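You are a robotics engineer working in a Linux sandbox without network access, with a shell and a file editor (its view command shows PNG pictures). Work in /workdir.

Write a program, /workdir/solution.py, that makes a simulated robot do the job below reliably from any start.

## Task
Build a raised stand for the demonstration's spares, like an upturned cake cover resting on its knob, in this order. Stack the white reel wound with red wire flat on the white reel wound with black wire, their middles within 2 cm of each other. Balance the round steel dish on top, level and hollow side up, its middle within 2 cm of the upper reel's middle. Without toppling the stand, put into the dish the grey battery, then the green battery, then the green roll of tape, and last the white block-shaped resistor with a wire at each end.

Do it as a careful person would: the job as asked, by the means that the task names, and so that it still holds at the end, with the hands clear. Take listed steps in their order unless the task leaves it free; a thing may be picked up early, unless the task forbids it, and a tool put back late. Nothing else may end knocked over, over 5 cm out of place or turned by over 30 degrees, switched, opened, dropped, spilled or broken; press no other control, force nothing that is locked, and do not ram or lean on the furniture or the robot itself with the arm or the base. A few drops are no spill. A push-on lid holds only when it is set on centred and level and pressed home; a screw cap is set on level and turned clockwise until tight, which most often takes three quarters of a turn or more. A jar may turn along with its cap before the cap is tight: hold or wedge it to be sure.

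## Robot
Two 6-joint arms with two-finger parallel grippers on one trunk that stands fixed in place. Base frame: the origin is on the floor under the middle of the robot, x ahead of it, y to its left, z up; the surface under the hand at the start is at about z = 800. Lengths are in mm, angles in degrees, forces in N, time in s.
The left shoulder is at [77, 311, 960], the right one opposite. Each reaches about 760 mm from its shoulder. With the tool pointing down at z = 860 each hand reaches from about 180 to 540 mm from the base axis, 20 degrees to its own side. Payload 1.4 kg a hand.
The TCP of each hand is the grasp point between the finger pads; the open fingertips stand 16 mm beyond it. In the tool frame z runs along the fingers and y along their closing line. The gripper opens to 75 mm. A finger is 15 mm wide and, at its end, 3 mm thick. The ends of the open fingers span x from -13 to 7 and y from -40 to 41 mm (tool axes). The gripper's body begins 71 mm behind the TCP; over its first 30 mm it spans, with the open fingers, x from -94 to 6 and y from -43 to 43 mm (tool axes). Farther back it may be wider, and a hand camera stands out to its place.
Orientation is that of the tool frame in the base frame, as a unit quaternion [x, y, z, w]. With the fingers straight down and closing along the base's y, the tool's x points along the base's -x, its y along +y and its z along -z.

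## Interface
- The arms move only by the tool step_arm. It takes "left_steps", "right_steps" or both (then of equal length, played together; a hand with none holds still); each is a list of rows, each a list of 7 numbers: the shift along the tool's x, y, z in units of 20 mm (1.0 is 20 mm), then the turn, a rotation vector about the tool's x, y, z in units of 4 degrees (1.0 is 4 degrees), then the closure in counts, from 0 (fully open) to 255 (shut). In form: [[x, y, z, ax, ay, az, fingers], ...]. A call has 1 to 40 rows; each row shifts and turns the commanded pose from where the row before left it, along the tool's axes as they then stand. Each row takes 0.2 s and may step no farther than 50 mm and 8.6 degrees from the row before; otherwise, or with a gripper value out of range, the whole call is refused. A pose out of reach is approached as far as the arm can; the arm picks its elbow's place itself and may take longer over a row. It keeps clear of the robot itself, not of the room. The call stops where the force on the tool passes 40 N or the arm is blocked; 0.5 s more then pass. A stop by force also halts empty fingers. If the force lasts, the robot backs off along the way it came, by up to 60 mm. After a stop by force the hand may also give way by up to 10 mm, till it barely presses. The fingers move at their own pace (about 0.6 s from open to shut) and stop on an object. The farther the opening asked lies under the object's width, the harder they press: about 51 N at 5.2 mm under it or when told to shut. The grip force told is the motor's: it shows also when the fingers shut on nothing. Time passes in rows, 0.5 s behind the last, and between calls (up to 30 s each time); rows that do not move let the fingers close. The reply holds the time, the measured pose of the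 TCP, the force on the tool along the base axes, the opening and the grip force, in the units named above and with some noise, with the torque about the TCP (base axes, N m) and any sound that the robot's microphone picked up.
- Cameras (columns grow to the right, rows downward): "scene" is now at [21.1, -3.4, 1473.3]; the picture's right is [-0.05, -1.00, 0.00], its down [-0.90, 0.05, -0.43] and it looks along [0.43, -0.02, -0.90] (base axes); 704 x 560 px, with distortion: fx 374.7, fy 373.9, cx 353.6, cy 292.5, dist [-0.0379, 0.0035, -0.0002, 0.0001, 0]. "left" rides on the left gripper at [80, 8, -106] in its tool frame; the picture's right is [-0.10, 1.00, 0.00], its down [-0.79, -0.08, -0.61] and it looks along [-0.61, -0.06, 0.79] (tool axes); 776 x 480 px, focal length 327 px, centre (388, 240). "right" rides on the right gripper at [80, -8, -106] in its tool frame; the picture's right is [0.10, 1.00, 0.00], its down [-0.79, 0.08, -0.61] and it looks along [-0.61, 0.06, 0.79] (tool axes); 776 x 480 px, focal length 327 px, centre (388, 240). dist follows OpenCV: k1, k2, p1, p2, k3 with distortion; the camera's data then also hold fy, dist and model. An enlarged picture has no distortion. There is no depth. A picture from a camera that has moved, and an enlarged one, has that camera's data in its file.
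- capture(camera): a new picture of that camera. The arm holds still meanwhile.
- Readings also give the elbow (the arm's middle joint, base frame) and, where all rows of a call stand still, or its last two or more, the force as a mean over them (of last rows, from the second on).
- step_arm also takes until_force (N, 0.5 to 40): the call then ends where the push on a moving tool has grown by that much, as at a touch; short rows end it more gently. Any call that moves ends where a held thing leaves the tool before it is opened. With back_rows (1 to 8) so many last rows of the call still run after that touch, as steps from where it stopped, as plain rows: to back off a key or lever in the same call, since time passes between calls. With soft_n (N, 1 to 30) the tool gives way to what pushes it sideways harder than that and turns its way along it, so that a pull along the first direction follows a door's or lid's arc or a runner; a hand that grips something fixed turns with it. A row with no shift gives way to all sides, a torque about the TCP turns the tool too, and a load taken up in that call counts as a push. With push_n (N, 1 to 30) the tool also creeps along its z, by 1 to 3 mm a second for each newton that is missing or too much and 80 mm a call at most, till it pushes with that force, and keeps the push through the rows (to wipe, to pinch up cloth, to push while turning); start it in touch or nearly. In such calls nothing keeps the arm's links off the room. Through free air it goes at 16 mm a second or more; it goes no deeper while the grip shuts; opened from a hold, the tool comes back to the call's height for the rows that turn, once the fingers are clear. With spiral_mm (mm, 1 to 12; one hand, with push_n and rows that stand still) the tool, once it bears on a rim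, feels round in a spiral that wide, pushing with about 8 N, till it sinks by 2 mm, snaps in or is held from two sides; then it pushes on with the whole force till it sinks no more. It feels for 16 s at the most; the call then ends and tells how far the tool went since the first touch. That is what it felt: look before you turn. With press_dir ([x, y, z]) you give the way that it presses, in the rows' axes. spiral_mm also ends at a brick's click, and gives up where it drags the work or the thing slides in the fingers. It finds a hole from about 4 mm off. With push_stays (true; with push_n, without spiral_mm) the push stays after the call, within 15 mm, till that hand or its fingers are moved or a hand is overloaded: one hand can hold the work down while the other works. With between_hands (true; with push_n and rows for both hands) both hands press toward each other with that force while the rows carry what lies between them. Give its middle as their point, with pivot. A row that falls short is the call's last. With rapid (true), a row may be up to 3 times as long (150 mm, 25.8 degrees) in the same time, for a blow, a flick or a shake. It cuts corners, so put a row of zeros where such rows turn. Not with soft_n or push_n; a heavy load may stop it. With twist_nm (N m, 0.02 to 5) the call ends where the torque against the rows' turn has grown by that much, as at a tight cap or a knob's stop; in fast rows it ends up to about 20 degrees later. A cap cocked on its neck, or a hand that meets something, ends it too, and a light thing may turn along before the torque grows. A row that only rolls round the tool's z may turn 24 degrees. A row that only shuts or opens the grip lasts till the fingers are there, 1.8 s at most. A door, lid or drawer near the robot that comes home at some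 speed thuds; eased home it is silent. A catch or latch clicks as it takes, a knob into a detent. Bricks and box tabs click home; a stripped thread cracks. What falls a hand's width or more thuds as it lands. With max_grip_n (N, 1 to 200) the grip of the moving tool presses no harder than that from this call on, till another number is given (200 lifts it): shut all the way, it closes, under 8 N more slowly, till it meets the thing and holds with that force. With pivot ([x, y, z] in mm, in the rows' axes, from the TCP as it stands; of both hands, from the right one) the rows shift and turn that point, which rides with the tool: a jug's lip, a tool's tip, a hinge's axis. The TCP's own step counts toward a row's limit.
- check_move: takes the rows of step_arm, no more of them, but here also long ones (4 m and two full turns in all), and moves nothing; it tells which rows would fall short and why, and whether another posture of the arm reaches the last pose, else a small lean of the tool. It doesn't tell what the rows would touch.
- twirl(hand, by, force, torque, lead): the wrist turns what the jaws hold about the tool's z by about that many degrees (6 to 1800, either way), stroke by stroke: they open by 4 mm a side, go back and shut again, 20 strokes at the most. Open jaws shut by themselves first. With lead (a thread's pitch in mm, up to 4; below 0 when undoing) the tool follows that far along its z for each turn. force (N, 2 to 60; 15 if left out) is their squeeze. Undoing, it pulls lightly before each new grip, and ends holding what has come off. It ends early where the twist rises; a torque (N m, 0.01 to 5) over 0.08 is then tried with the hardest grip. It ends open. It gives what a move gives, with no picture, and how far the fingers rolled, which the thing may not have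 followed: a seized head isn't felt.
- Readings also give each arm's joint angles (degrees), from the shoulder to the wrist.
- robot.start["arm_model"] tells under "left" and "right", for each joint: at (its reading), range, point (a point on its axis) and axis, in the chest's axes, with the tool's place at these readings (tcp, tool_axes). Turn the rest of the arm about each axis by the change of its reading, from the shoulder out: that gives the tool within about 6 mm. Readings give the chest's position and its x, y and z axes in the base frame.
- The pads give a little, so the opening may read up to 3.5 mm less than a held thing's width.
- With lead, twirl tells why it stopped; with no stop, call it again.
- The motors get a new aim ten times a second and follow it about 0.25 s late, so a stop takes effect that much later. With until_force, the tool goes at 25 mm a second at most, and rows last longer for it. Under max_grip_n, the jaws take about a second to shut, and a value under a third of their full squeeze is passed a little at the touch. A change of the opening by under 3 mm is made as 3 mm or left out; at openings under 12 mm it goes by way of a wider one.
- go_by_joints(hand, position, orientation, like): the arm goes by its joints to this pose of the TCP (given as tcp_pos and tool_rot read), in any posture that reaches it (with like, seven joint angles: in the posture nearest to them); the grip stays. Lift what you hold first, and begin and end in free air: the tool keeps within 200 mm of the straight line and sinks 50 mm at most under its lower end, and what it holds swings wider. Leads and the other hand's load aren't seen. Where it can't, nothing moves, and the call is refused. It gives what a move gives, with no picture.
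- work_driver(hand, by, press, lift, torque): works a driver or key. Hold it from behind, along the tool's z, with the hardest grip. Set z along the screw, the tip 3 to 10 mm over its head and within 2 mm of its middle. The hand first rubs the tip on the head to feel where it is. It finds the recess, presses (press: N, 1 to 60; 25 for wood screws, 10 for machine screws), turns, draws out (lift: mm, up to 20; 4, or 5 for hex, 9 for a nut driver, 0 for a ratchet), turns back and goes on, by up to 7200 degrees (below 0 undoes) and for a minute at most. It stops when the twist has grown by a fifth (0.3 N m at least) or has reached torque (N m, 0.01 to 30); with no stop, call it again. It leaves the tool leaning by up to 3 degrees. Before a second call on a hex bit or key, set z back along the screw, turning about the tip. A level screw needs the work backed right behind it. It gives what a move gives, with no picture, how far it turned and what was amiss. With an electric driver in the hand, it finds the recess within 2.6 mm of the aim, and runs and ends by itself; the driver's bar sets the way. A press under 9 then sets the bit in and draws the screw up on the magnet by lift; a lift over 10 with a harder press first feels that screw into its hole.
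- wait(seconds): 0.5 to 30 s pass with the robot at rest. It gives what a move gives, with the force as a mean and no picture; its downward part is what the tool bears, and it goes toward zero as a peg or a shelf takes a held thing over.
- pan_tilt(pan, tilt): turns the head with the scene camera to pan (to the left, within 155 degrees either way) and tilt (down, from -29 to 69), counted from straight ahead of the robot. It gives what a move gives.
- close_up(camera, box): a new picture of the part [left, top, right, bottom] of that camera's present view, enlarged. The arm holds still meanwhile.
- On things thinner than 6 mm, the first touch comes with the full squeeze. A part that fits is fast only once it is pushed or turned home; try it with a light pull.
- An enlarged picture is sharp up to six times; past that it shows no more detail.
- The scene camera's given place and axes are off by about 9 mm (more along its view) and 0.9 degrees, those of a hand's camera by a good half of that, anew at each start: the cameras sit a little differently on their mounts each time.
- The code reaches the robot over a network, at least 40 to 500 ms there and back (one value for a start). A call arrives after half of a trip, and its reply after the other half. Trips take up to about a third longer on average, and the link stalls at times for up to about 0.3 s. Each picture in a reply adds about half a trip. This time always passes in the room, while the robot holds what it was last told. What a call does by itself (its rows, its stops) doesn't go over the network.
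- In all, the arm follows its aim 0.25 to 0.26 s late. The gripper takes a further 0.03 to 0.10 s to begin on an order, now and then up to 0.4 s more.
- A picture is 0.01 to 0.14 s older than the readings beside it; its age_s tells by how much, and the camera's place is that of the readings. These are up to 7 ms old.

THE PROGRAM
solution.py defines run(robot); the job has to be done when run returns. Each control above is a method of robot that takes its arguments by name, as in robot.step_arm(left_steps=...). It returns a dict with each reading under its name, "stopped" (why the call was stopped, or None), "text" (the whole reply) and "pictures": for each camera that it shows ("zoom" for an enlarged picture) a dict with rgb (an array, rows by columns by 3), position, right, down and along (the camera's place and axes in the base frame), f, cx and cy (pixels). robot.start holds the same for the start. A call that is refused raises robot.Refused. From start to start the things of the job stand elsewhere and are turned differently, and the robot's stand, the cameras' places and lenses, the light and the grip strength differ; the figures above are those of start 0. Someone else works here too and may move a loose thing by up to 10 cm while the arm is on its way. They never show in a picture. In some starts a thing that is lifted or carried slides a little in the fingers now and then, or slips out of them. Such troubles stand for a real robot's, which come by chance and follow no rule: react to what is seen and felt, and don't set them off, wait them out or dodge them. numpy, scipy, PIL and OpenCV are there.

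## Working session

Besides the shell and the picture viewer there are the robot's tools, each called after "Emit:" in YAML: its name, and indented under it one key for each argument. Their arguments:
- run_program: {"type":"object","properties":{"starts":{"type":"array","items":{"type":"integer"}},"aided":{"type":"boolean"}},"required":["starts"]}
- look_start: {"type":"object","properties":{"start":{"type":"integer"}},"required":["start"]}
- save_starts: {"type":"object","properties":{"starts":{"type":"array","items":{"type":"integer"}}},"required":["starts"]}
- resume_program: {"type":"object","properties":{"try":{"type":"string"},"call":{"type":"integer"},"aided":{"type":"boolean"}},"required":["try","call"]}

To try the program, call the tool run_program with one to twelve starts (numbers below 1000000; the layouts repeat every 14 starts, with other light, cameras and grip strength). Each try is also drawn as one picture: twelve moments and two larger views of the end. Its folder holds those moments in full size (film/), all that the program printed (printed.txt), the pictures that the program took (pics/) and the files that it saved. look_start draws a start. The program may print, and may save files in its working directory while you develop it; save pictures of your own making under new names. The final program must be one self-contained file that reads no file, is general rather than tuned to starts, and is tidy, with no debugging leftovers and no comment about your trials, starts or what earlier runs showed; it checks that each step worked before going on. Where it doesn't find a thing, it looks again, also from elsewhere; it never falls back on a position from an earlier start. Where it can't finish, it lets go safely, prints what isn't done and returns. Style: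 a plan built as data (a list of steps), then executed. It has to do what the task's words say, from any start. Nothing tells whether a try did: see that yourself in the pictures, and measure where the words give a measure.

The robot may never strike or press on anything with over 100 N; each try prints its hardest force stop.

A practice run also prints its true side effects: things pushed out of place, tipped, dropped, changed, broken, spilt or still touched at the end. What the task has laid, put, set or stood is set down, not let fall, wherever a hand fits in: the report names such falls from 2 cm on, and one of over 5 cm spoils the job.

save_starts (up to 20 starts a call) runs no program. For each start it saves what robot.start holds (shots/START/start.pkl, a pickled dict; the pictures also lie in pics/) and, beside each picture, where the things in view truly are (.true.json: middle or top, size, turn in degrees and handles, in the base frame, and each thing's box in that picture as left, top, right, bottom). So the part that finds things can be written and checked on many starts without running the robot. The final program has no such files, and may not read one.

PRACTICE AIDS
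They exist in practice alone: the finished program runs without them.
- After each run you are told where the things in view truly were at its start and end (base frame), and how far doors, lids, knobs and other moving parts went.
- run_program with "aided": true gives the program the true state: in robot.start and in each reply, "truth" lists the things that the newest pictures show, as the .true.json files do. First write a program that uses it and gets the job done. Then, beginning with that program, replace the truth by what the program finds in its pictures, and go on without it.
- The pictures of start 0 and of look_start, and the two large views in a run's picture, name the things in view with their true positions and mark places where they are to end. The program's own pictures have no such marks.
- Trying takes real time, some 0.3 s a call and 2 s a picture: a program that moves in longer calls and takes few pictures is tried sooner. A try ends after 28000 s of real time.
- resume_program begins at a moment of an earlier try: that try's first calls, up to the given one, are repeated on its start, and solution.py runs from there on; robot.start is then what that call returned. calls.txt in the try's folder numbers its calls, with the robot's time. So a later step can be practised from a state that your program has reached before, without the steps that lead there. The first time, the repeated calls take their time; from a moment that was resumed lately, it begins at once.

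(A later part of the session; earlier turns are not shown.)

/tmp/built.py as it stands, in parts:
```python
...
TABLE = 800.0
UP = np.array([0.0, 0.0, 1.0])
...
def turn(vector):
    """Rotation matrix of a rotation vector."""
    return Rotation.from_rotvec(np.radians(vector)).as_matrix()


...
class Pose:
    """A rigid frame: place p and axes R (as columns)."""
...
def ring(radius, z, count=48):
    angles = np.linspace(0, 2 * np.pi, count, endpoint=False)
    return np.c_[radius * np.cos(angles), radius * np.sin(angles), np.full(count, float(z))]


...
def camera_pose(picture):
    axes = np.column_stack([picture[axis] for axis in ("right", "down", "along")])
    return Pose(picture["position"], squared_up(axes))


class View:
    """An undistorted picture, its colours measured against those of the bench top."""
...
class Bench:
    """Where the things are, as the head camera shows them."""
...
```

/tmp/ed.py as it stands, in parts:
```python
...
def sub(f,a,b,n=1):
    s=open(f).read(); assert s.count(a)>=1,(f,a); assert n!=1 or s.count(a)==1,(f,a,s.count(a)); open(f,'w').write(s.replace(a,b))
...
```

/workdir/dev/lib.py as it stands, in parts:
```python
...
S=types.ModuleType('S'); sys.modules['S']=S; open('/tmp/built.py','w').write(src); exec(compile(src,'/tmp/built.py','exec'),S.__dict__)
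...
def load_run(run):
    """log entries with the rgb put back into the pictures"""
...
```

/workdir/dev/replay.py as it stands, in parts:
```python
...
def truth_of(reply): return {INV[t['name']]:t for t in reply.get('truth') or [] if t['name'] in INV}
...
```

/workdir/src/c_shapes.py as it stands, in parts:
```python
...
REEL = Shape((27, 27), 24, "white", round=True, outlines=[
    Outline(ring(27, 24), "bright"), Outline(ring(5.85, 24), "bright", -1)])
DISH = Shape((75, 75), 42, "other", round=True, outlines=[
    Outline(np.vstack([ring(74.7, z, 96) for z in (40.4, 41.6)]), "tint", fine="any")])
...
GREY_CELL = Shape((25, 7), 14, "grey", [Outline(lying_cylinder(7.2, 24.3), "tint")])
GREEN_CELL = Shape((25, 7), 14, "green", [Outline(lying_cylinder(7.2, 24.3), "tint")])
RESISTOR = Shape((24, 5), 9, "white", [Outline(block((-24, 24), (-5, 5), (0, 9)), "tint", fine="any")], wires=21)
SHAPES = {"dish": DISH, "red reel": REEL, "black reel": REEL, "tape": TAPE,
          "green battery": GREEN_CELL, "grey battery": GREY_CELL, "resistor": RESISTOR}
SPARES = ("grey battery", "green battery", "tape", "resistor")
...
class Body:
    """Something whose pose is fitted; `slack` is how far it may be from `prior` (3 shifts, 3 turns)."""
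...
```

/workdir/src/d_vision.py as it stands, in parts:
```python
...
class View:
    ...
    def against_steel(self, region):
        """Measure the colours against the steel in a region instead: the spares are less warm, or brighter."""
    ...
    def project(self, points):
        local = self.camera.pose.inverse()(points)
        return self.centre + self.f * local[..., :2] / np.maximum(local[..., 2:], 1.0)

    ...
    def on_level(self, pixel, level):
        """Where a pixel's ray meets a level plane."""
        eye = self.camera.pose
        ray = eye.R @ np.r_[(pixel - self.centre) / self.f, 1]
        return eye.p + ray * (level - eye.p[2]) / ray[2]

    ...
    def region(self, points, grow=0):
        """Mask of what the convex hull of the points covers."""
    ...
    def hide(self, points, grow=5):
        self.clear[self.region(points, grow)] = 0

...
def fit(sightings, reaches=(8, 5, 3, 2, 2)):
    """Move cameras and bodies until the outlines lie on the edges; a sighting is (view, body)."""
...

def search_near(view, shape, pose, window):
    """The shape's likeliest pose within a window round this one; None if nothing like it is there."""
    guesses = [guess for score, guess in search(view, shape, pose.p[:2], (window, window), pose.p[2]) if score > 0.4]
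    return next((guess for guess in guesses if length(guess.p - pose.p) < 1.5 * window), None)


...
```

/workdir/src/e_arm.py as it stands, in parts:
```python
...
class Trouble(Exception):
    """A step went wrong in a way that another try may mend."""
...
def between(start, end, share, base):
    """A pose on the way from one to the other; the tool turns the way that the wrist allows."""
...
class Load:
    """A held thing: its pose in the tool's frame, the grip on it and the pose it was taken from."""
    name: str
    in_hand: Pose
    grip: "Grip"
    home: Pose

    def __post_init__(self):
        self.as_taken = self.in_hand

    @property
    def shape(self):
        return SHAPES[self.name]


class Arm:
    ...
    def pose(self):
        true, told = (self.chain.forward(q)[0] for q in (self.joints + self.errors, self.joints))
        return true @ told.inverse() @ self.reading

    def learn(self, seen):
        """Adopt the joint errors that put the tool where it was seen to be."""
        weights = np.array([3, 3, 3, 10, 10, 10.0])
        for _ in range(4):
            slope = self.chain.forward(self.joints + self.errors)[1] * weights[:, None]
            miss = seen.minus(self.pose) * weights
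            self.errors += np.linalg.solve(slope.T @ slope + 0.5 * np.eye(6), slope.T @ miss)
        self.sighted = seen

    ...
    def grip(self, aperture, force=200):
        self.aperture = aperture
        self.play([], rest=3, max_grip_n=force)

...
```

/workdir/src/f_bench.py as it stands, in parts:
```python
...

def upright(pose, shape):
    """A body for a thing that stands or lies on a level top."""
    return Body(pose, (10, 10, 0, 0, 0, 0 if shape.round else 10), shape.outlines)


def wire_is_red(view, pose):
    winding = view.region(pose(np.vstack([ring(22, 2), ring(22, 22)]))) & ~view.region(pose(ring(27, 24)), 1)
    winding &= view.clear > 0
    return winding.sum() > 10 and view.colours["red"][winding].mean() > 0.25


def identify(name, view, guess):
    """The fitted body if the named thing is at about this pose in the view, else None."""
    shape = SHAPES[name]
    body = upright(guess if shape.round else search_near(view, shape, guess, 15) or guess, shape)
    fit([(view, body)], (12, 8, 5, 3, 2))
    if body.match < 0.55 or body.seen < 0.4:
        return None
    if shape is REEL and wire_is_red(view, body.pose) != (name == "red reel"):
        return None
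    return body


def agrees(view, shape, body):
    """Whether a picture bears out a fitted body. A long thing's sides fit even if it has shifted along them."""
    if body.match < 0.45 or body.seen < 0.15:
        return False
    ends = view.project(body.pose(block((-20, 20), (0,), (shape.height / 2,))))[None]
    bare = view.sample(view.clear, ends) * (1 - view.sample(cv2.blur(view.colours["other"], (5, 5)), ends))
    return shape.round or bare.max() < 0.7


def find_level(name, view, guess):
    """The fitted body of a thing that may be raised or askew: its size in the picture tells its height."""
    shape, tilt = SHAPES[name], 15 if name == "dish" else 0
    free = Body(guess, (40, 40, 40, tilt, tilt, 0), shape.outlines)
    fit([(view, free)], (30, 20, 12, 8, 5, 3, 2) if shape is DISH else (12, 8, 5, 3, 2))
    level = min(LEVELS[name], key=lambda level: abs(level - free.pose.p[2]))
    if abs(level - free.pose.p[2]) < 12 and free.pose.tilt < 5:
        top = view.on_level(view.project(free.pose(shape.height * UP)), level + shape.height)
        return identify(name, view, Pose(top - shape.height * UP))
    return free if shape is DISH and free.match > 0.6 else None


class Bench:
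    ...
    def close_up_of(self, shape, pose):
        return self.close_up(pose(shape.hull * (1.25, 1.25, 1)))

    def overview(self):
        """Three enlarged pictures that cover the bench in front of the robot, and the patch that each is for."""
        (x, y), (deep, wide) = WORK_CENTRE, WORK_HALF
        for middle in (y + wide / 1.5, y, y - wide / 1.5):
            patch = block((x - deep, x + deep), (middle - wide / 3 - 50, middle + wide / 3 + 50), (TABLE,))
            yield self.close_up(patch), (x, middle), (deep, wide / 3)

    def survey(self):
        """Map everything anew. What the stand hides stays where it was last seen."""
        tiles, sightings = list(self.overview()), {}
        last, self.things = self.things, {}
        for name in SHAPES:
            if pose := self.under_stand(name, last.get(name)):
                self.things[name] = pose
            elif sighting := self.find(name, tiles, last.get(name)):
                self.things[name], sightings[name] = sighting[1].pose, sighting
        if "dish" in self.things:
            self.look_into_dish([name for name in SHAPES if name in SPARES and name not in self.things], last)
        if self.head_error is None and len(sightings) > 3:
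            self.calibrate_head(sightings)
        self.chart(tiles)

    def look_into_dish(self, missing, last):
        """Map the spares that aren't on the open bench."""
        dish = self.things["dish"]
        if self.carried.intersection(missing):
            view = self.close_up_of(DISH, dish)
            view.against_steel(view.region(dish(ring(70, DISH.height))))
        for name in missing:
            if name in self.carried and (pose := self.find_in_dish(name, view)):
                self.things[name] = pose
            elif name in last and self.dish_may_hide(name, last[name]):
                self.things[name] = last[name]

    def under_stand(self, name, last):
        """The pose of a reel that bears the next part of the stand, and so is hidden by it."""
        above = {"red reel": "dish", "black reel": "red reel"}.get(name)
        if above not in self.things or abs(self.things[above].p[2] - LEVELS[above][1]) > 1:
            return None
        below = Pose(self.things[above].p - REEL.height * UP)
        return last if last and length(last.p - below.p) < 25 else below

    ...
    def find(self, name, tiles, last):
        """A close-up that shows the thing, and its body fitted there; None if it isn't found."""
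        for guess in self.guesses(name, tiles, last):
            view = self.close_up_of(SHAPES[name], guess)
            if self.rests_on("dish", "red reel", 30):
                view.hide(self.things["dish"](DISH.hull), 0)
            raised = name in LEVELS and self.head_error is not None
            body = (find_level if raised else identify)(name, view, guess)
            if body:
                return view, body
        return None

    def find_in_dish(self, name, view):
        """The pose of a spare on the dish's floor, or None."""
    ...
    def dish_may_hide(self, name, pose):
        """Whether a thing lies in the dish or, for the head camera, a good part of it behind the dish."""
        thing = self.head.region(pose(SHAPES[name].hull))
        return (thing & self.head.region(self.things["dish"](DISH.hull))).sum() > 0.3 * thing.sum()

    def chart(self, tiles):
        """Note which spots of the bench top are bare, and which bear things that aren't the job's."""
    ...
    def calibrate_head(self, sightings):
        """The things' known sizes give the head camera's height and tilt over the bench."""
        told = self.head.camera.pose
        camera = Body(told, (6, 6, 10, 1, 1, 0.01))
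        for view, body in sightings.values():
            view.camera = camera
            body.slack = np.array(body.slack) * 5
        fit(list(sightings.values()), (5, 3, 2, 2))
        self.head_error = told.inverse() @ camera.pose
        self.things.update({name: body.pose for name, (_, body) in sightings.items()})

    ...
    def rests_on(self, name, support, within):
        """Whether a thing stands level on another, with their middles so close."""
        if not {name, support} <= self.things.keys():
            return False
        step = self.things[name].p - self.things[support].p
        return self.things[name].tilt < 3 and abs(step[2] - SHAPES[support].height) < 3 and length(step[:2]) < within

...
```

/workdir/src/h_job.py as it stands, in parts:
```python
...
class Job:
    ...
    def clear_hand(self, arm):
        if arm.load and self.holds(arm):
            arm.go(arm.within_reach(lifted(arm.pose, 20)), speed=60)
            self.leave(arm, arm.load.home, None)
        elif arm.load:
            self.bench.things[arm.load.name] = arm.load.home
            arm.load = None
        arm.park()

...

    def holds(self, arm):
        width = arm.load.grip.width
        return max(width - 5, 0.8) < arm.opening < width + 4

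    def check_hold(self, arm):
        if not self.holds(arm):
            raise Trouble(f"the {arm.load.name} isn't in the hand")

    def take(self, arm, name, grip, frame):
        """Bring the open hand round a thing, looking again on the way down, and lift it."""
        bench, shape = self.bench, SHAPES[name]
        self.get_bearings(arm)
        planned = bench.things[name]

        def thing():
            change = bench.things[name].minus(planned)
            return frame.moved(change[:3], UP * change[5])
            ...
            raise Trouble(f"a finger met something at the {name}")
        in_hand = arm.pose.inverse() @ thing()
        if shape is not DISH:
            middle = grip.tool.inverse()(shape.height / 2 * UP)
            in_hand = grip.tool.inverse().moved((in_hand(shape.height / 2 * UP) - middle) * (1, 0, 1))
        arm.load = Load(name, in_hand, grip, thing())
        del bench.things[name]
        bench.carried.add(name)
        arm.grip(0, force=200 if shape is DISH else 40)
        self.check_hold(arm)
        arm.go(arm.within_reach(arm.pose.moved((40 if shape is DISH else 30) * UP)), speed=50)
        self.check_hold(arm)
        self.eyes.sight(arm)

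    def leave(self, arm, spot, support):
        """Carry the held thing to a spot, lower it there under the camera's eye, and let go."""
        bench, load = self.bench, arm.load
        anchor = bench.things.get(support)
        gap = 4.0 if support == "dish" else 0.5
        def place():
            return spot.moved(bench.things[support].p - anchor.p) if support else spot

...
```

View /tmp/m1.png

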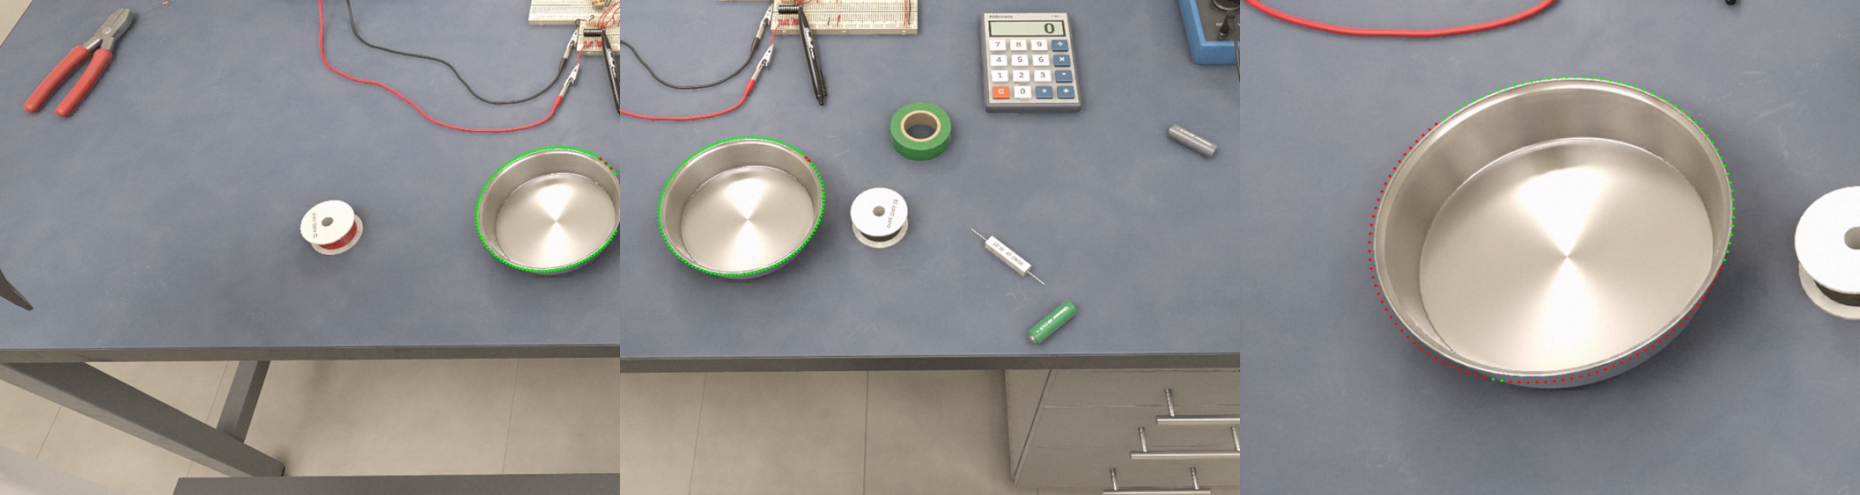

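```bash
cd /workdir && ./py - <<'EOF'
from ed import *
f='src/f_bench.py'
between(f,'def identify(name, view, guess):','def agrees(','''def levelled(view, shape, pose, level):
    """The pose on a level top that looks the same from this view."""
    top = view.on_level(view.project(pose(shape.height * UP)), level + shape.height)
    return Pose(top - shape.height * UP, turn(UP * pose.yaw))


def identify(name, view, guess):
    """The fitted body if the named thing is at about this pose in the view, else None."""
    shape = SHAPES[name]
    if not shape.round and not (guess := search_near(view, shape, guess, 15, least=0.65)):
        return None
    body = upright(guess, shape, rise=10)
    fit([(view, body)], (12, 8, 5, 3, 2))
    if body.match < 0.55 or body.seen < 0.4:
        return None
    if shape is REEL and wire_is_red(view, body.pose) != (name == "red reel"):
        return None
    return upright(levelled(view, shape, body.pose, guess.p[2]), shape)


''')
sub(f,'''def upright(pose, shape):
    """A body for a thing that stands or lies on a level top."""
    return Body(pose, (10, 10, 0, 0,''','''def upright(pose, shape, rise=0):
    """A body for a thing that stands or lies on a level top, whose height is known to within `rise`."""
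    return Body(pose, (10, 10, rise, 0,''')
sub(f,'''        top = view.on_level(view.project(free.pose(shape.height * UP)), level + shape.height)
        return identify(name, view, Pose(top - shape.height * UP))''','''        return identify(name, view, levelled(view, shape, free.pose, level))''')
between(f,'    def survey(self):','    def under_stand(','''    def survey(self):
        """Map everything anew. What the stand hides stays where it was last seen."""
        tiles, sightings, inside = list(self.overview()), {}, {}
        last, self.things = self.things, {}
        for name in SHAPES:
            before = last.get(name)
            if pose := self.under_stand(name, before):
                self.things[name] = pose
            elif name in inside and before and before.p[2] > TABLE + 5:
                self.things[name] = inside[name]
            elif sighting := self.find(name, tiles, before):
                self.things[name], sightings[name] = sighting[1].pose, sighting
            elif name in inside:
                self.things[name] = inside[name]
            elif name in SPARES and before and self.dish_may_hide(name, before):
                self.things[name] = before
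            if name == "dish" and name in self.things:
                inside = self.look_into_dish()
        if self.head_error is None and len(sightings) > 3:
            self.calibrate_head(sightings)
        self.chart(tiles)

    def look_into_dish(self):
        """The poses of those spares that a hand has carried and that now show on the dish's floor."""
        dish, names = self.things["dish"], [name for name in SHAPES if name in SPARES and name in self.carried]
        if not names:
            return {}
        view = self.close_up_of(DISH, dish)
        view.against_steel(view.region(dish(ring(70, DISH.height))))
        return {name: pose for name in names if (pose := self.find_in_dish(name, view))}

''')
sub(f,'''            if self.rests_on("dish", "red reel", 30):
                view.hide(self.things["dish"](DISH.hull), 0)
''','''            for other, pose in self.things.items():
                view.hide(pose(SHAPES[other].hull), 0)
''')
sub(f,'''        thing = self.head.region(pose(SHAPES[name].hull))
        return''','''        if "dish" not in self.things:
            return False
        thing = self.head.region(pose(SHAPES[name].hull))
        return''')
sub(f,'fit(list(sightings.values()), (5, 3, 2, 2))','fit(list(sightings.values()), (10, 7, 5, 3, 2, 2))')
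f='src/d_vision.py'
sub(f,'def search_near(view, shape, pose, window):','def search_near(view, shape, pose, window, least=0.4):')
sub(f,'pose.p[2]) if score > 0.4]','pose.p[2]) if score > least]')
sub('src/c_shapes.py','''"green battery": GREEN_CELL, "grey battery": GREY_CELL, "resistor": RESISTOR}''','''"green battery": GREEN_CELL, "resistor": RESISTOR, "grey battery": GREY_CELL}''')
f='src/h_job.py'
between(f,'    def holds(self, arm):','    def take(','''    def check_hold(self, arm):
        if not arm.holding:
            raise Trouble(f"the {arm.load.name} isn't in the hand")

''')
sub(f,'if arm.load and self.holds(arm):','if arm.holding:')
sub(f,'''        arm.grip(0, force=200 if shape is DISH else 40)
        self.check_hold(arm)
''','''        arm.grip(0, force=200 if shape is DISH else 40)
        if not grip.width - 4.5 < arm.opening < grip.width + 4 or not arm.holding:
            self.let_go(arm, thing_pose := arm.load.home)
            raise Trouble(f"the fingers didn't close well on the {name}")
''')
sub(f,'self.let_go(arm, thing_pose := arm.load.home)','self.let_go(arm, arm.load.home)')
sub(f,'''        self.check_hold(arm)
        bench.things[load.name] = place()
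        arm.grip(load.grip.loose)
        arm.load = None
''','''        self.check_hold(arm)
        self.let_go(arm, place())

    def let_go(self, arm, pose):
        """Open the fingers round a thing that rests in this pose, and draw them up."""
        self.bench.things[arm.load.name] = pose
        arm.grip(arm.load.grip.loose)
        arm.load = None
''')
sub('src/e_arm.py','''    def learn(self, seen):''','''    @property
    def holding(self):
        return self.load is not None and self.opening > 0.8

    def learn(self, seen):''')
EOF
ls dev; cat dev/plan_test.py | head -30
```

```text
cands.py
dishdiag.py
ed.py
hook.py
kin.py
lib.py
mont.py
plan_test.py
replay.py
stats.py
surveys.py
tools_common.py
from lib import *
from tools_common import *
import time
def ax(R): t=S.turn_of(S.turn(-S.UP*S.tool_yaw(R))@R@S.DOWN); return f"y{S.wrapped(S.tool_yaw(R)):4.0f} l{-t[1]:3.0f} s{t[0]:3.0f}"
for s in map(int,sys.argv[1:]):
    st=start(s); arms=[S.Arm(Dummy(st),side) for side in('left','right')]
    b=S.Bench.__new__(S.Bench); b.arms=arms; b.things=true_poses(truth(s).values()); b.clutter=np.zeros((0,2)); b.carried=set()
    g=S.block(np.arange(330,520,5),np.arange(-450,450,5),(0,))[:,:2]; b.bare=g
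    P=S.Planner(b); job=S.Job.__new__(S.Job); job.bench=b; job.planner=P; job.arms=arms
    print('start',s,'stand',b.things['black reel'].p, 'missing',set(S.SHAPES)-set(b.things))
    for step in S.make_plan():
        if step.thing not in b.things or job.is_done(step): continue
        t=time.process_time(); c=P.choose(step.thing,step.support); dt=time.process_time()-t
        if not c: print('   NONE',step); continue
        arm,grip,frame,spot=c; n=step.thing
        tool=S.rest_on(spot,n,grip.tool.inverse(),grip.loose)
        o=f"   {n:14s}>{str(step.support):10s} {arm.side:5s} take {ax((frame@grip.tool).R)} room {P.hand_room(frame@grip.tool,grip.wide,[n]):3.0f} strain {arm.strain((frame@grip.tool).moved(12*S.UP)):.1f}| leave {ax(tool.R)} strain {arm.strain(tool.moved(45*S.UP)):.1f} {dt:.1f}s"
        if step.support=='dish':
            d=b.things['dish']; pts=spot(S.SHAPES[n].skin)
            o+=f" at {spot.p-d.p} wall {P.wall_room(tool,grip.loose):.0f} fing {P.hand_room(tool,grip.width,[n,'dish']):.0f} thing {b.room(pts,[n,'dish']):.0f} twall {S.DISH_INNER-np.hypot(*(pts-d.p)[:,:2].T).max():.0f}"
        print(o)
        mid=spot(S.SHAPES[n].height/2*S.UP)
        b.things[n]=S.Pose(mid-S.SHAPES[n].height/2*S.UP,S.turn([0,0,spot.yaw]))
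```

```bash
cd /workdir && cat > dev/resurvey.py <<'EOF'
"""replay whole surveys; a close-up is answered by the logged one of that survey with the nearest box"""
from replay import *
class FakeRobot:
    def close_up(s,camera,box):
        a,r=min(s.shots,key=lambda x:np.abs(np.array(x[0]['box'])-box).sum()); s.n+=1
        return r
for run in sys.argv[1:]:
    L=load_run(run); T={}; rb=FakeRobot(); b=S.Bench.__new__(S.Bench); b.robot=rb; b.arms=[]; b.things={}; b.carried=set(); b.head_error=None
    p=next(r for c,a,r in L if c=='capture')['pictures']['scene']; b.head=S.View(p,S.Body(S.camera_pose(p)))
    out=[]; off=None
    for i,(c,a,r) in enumerate(L):
        if c=='state':
            if r['load']: b.carried.add(r['load'][0])
            continue
        if c!='map': T.update(truth_of(r)); continue
        j=i
        while L[j-1][0]=='close_up': j-=1
        rb.shots=[(a_,r_) for _,a_,r_ in L[j:i]]; rb.n=0
        if off is not None:
            for n,t in T.items():
                if n in b.carried and n in b.things and np.linalg.norm(b.things[n].p[:2]-off-t['centre'][:2])>20:
                    b.things[n]=S.Pose([*(t['centre'][:2]+off),t['centre'][2]-S.SHAPES[n].height/2],S.turn([0,0,t['yaw']]))
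        b.survey()
        e={n:b.things[n].p[:2]-T[n]['centre'][:2] for n in b.things if n in T}
        off=np.median(list(e.values()),0)
        bad=[f"{n}:{(v-off).round(0)}" for n,v in e.items() if np.linalg.norm(v-off)>5]+[f"MISS {n}" for n in S.SHAPES if n not in b.things]
        out.append(f"{rb.n}"+(str(bad) if bad else ''))
    print(run[5:],off,' '.join(out))
EOF
./py dev/resurvey.py runs/010_start* runs/009_start{0,2,3,5}
```

```text
010_start1 [-8.68 -4.58] 10['red reel:[ 7. -1.]', 'green battery:[-5.  2.]'] 9['green battery:[-5.  1.]'] 10 9 8['green battery:[-6.  0.]'] 8['green battery:[-6.  0.]'] 8['green battery:[-6.  0.]'] 8['green battery:[-6.  0.]'] 8['green battery:[-6.  0.]'] 8['green battery:[-6.  0.]']
010_start10 [ 0.65 -1.31] 10 9 10 9 8 8 8 8 8 8
010_start13 [ -0.37 -13.19] 10['red reel:[7. 0.]'] 9 10 10['dish:[ 6. -0.]'] 9 8['resistor:[-5.  0.]'] 8['resistor:[-5.  0.]'] 8['resistor:[-5.  0.]'] 8['resistor:[-5.  0.]'] 8['resistor:[-5.  0.]'] 8['resistor:[-5.  0.]']
010_start3 [13.94 12.27] 10 9 10 9 8 8 8 8 8 8
010_start4 [-3.59 -4.32] 10 9 10 9 8 7 6 6 6 5
010_start5 [-1.43 -1.32] 10 9 8 8 8 8 8 8 8
009_start0 [ 6.16 -3.81] 10['red reel:[ 5. -1.]'] 9 8 8 7 6 5['resistor:[6. 0.]']
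009_start2 [ 4.41 -5.32] 10 9 10 9 10 8 7 6 5
009_start3 [13.15 11.77] 10 9 10 9 8 7 6 6 6 6 6 6 6
009_start5 [-1.04 -1.18] 10['MISS red reel'] 10['MISS red reel'] 10['MISS red reel'] 10['MISS red reel'] 10['MISS red reel'] 10['MISS red reel'] 10['MISS red reel']
```

```bash
cd /workdir && sed -i "s/    print('\\\\n'\*3+' '\*1500+'\\\\n.')/    print(' '*700+'\\\\n.')/" dev/hook.py && tail -5 dev/hook.py && ./build
```

```text
    except Exception: traceback.print_exc(file=__import__('sys').stdout)
    pickle.dump(_LOG,open('log.pkl','wb'))
    for n in SHAPES:
        if n in _T['truth']: print(n,_tr(n))
    print(' '*700+'\n.')
1612 solution.py
```

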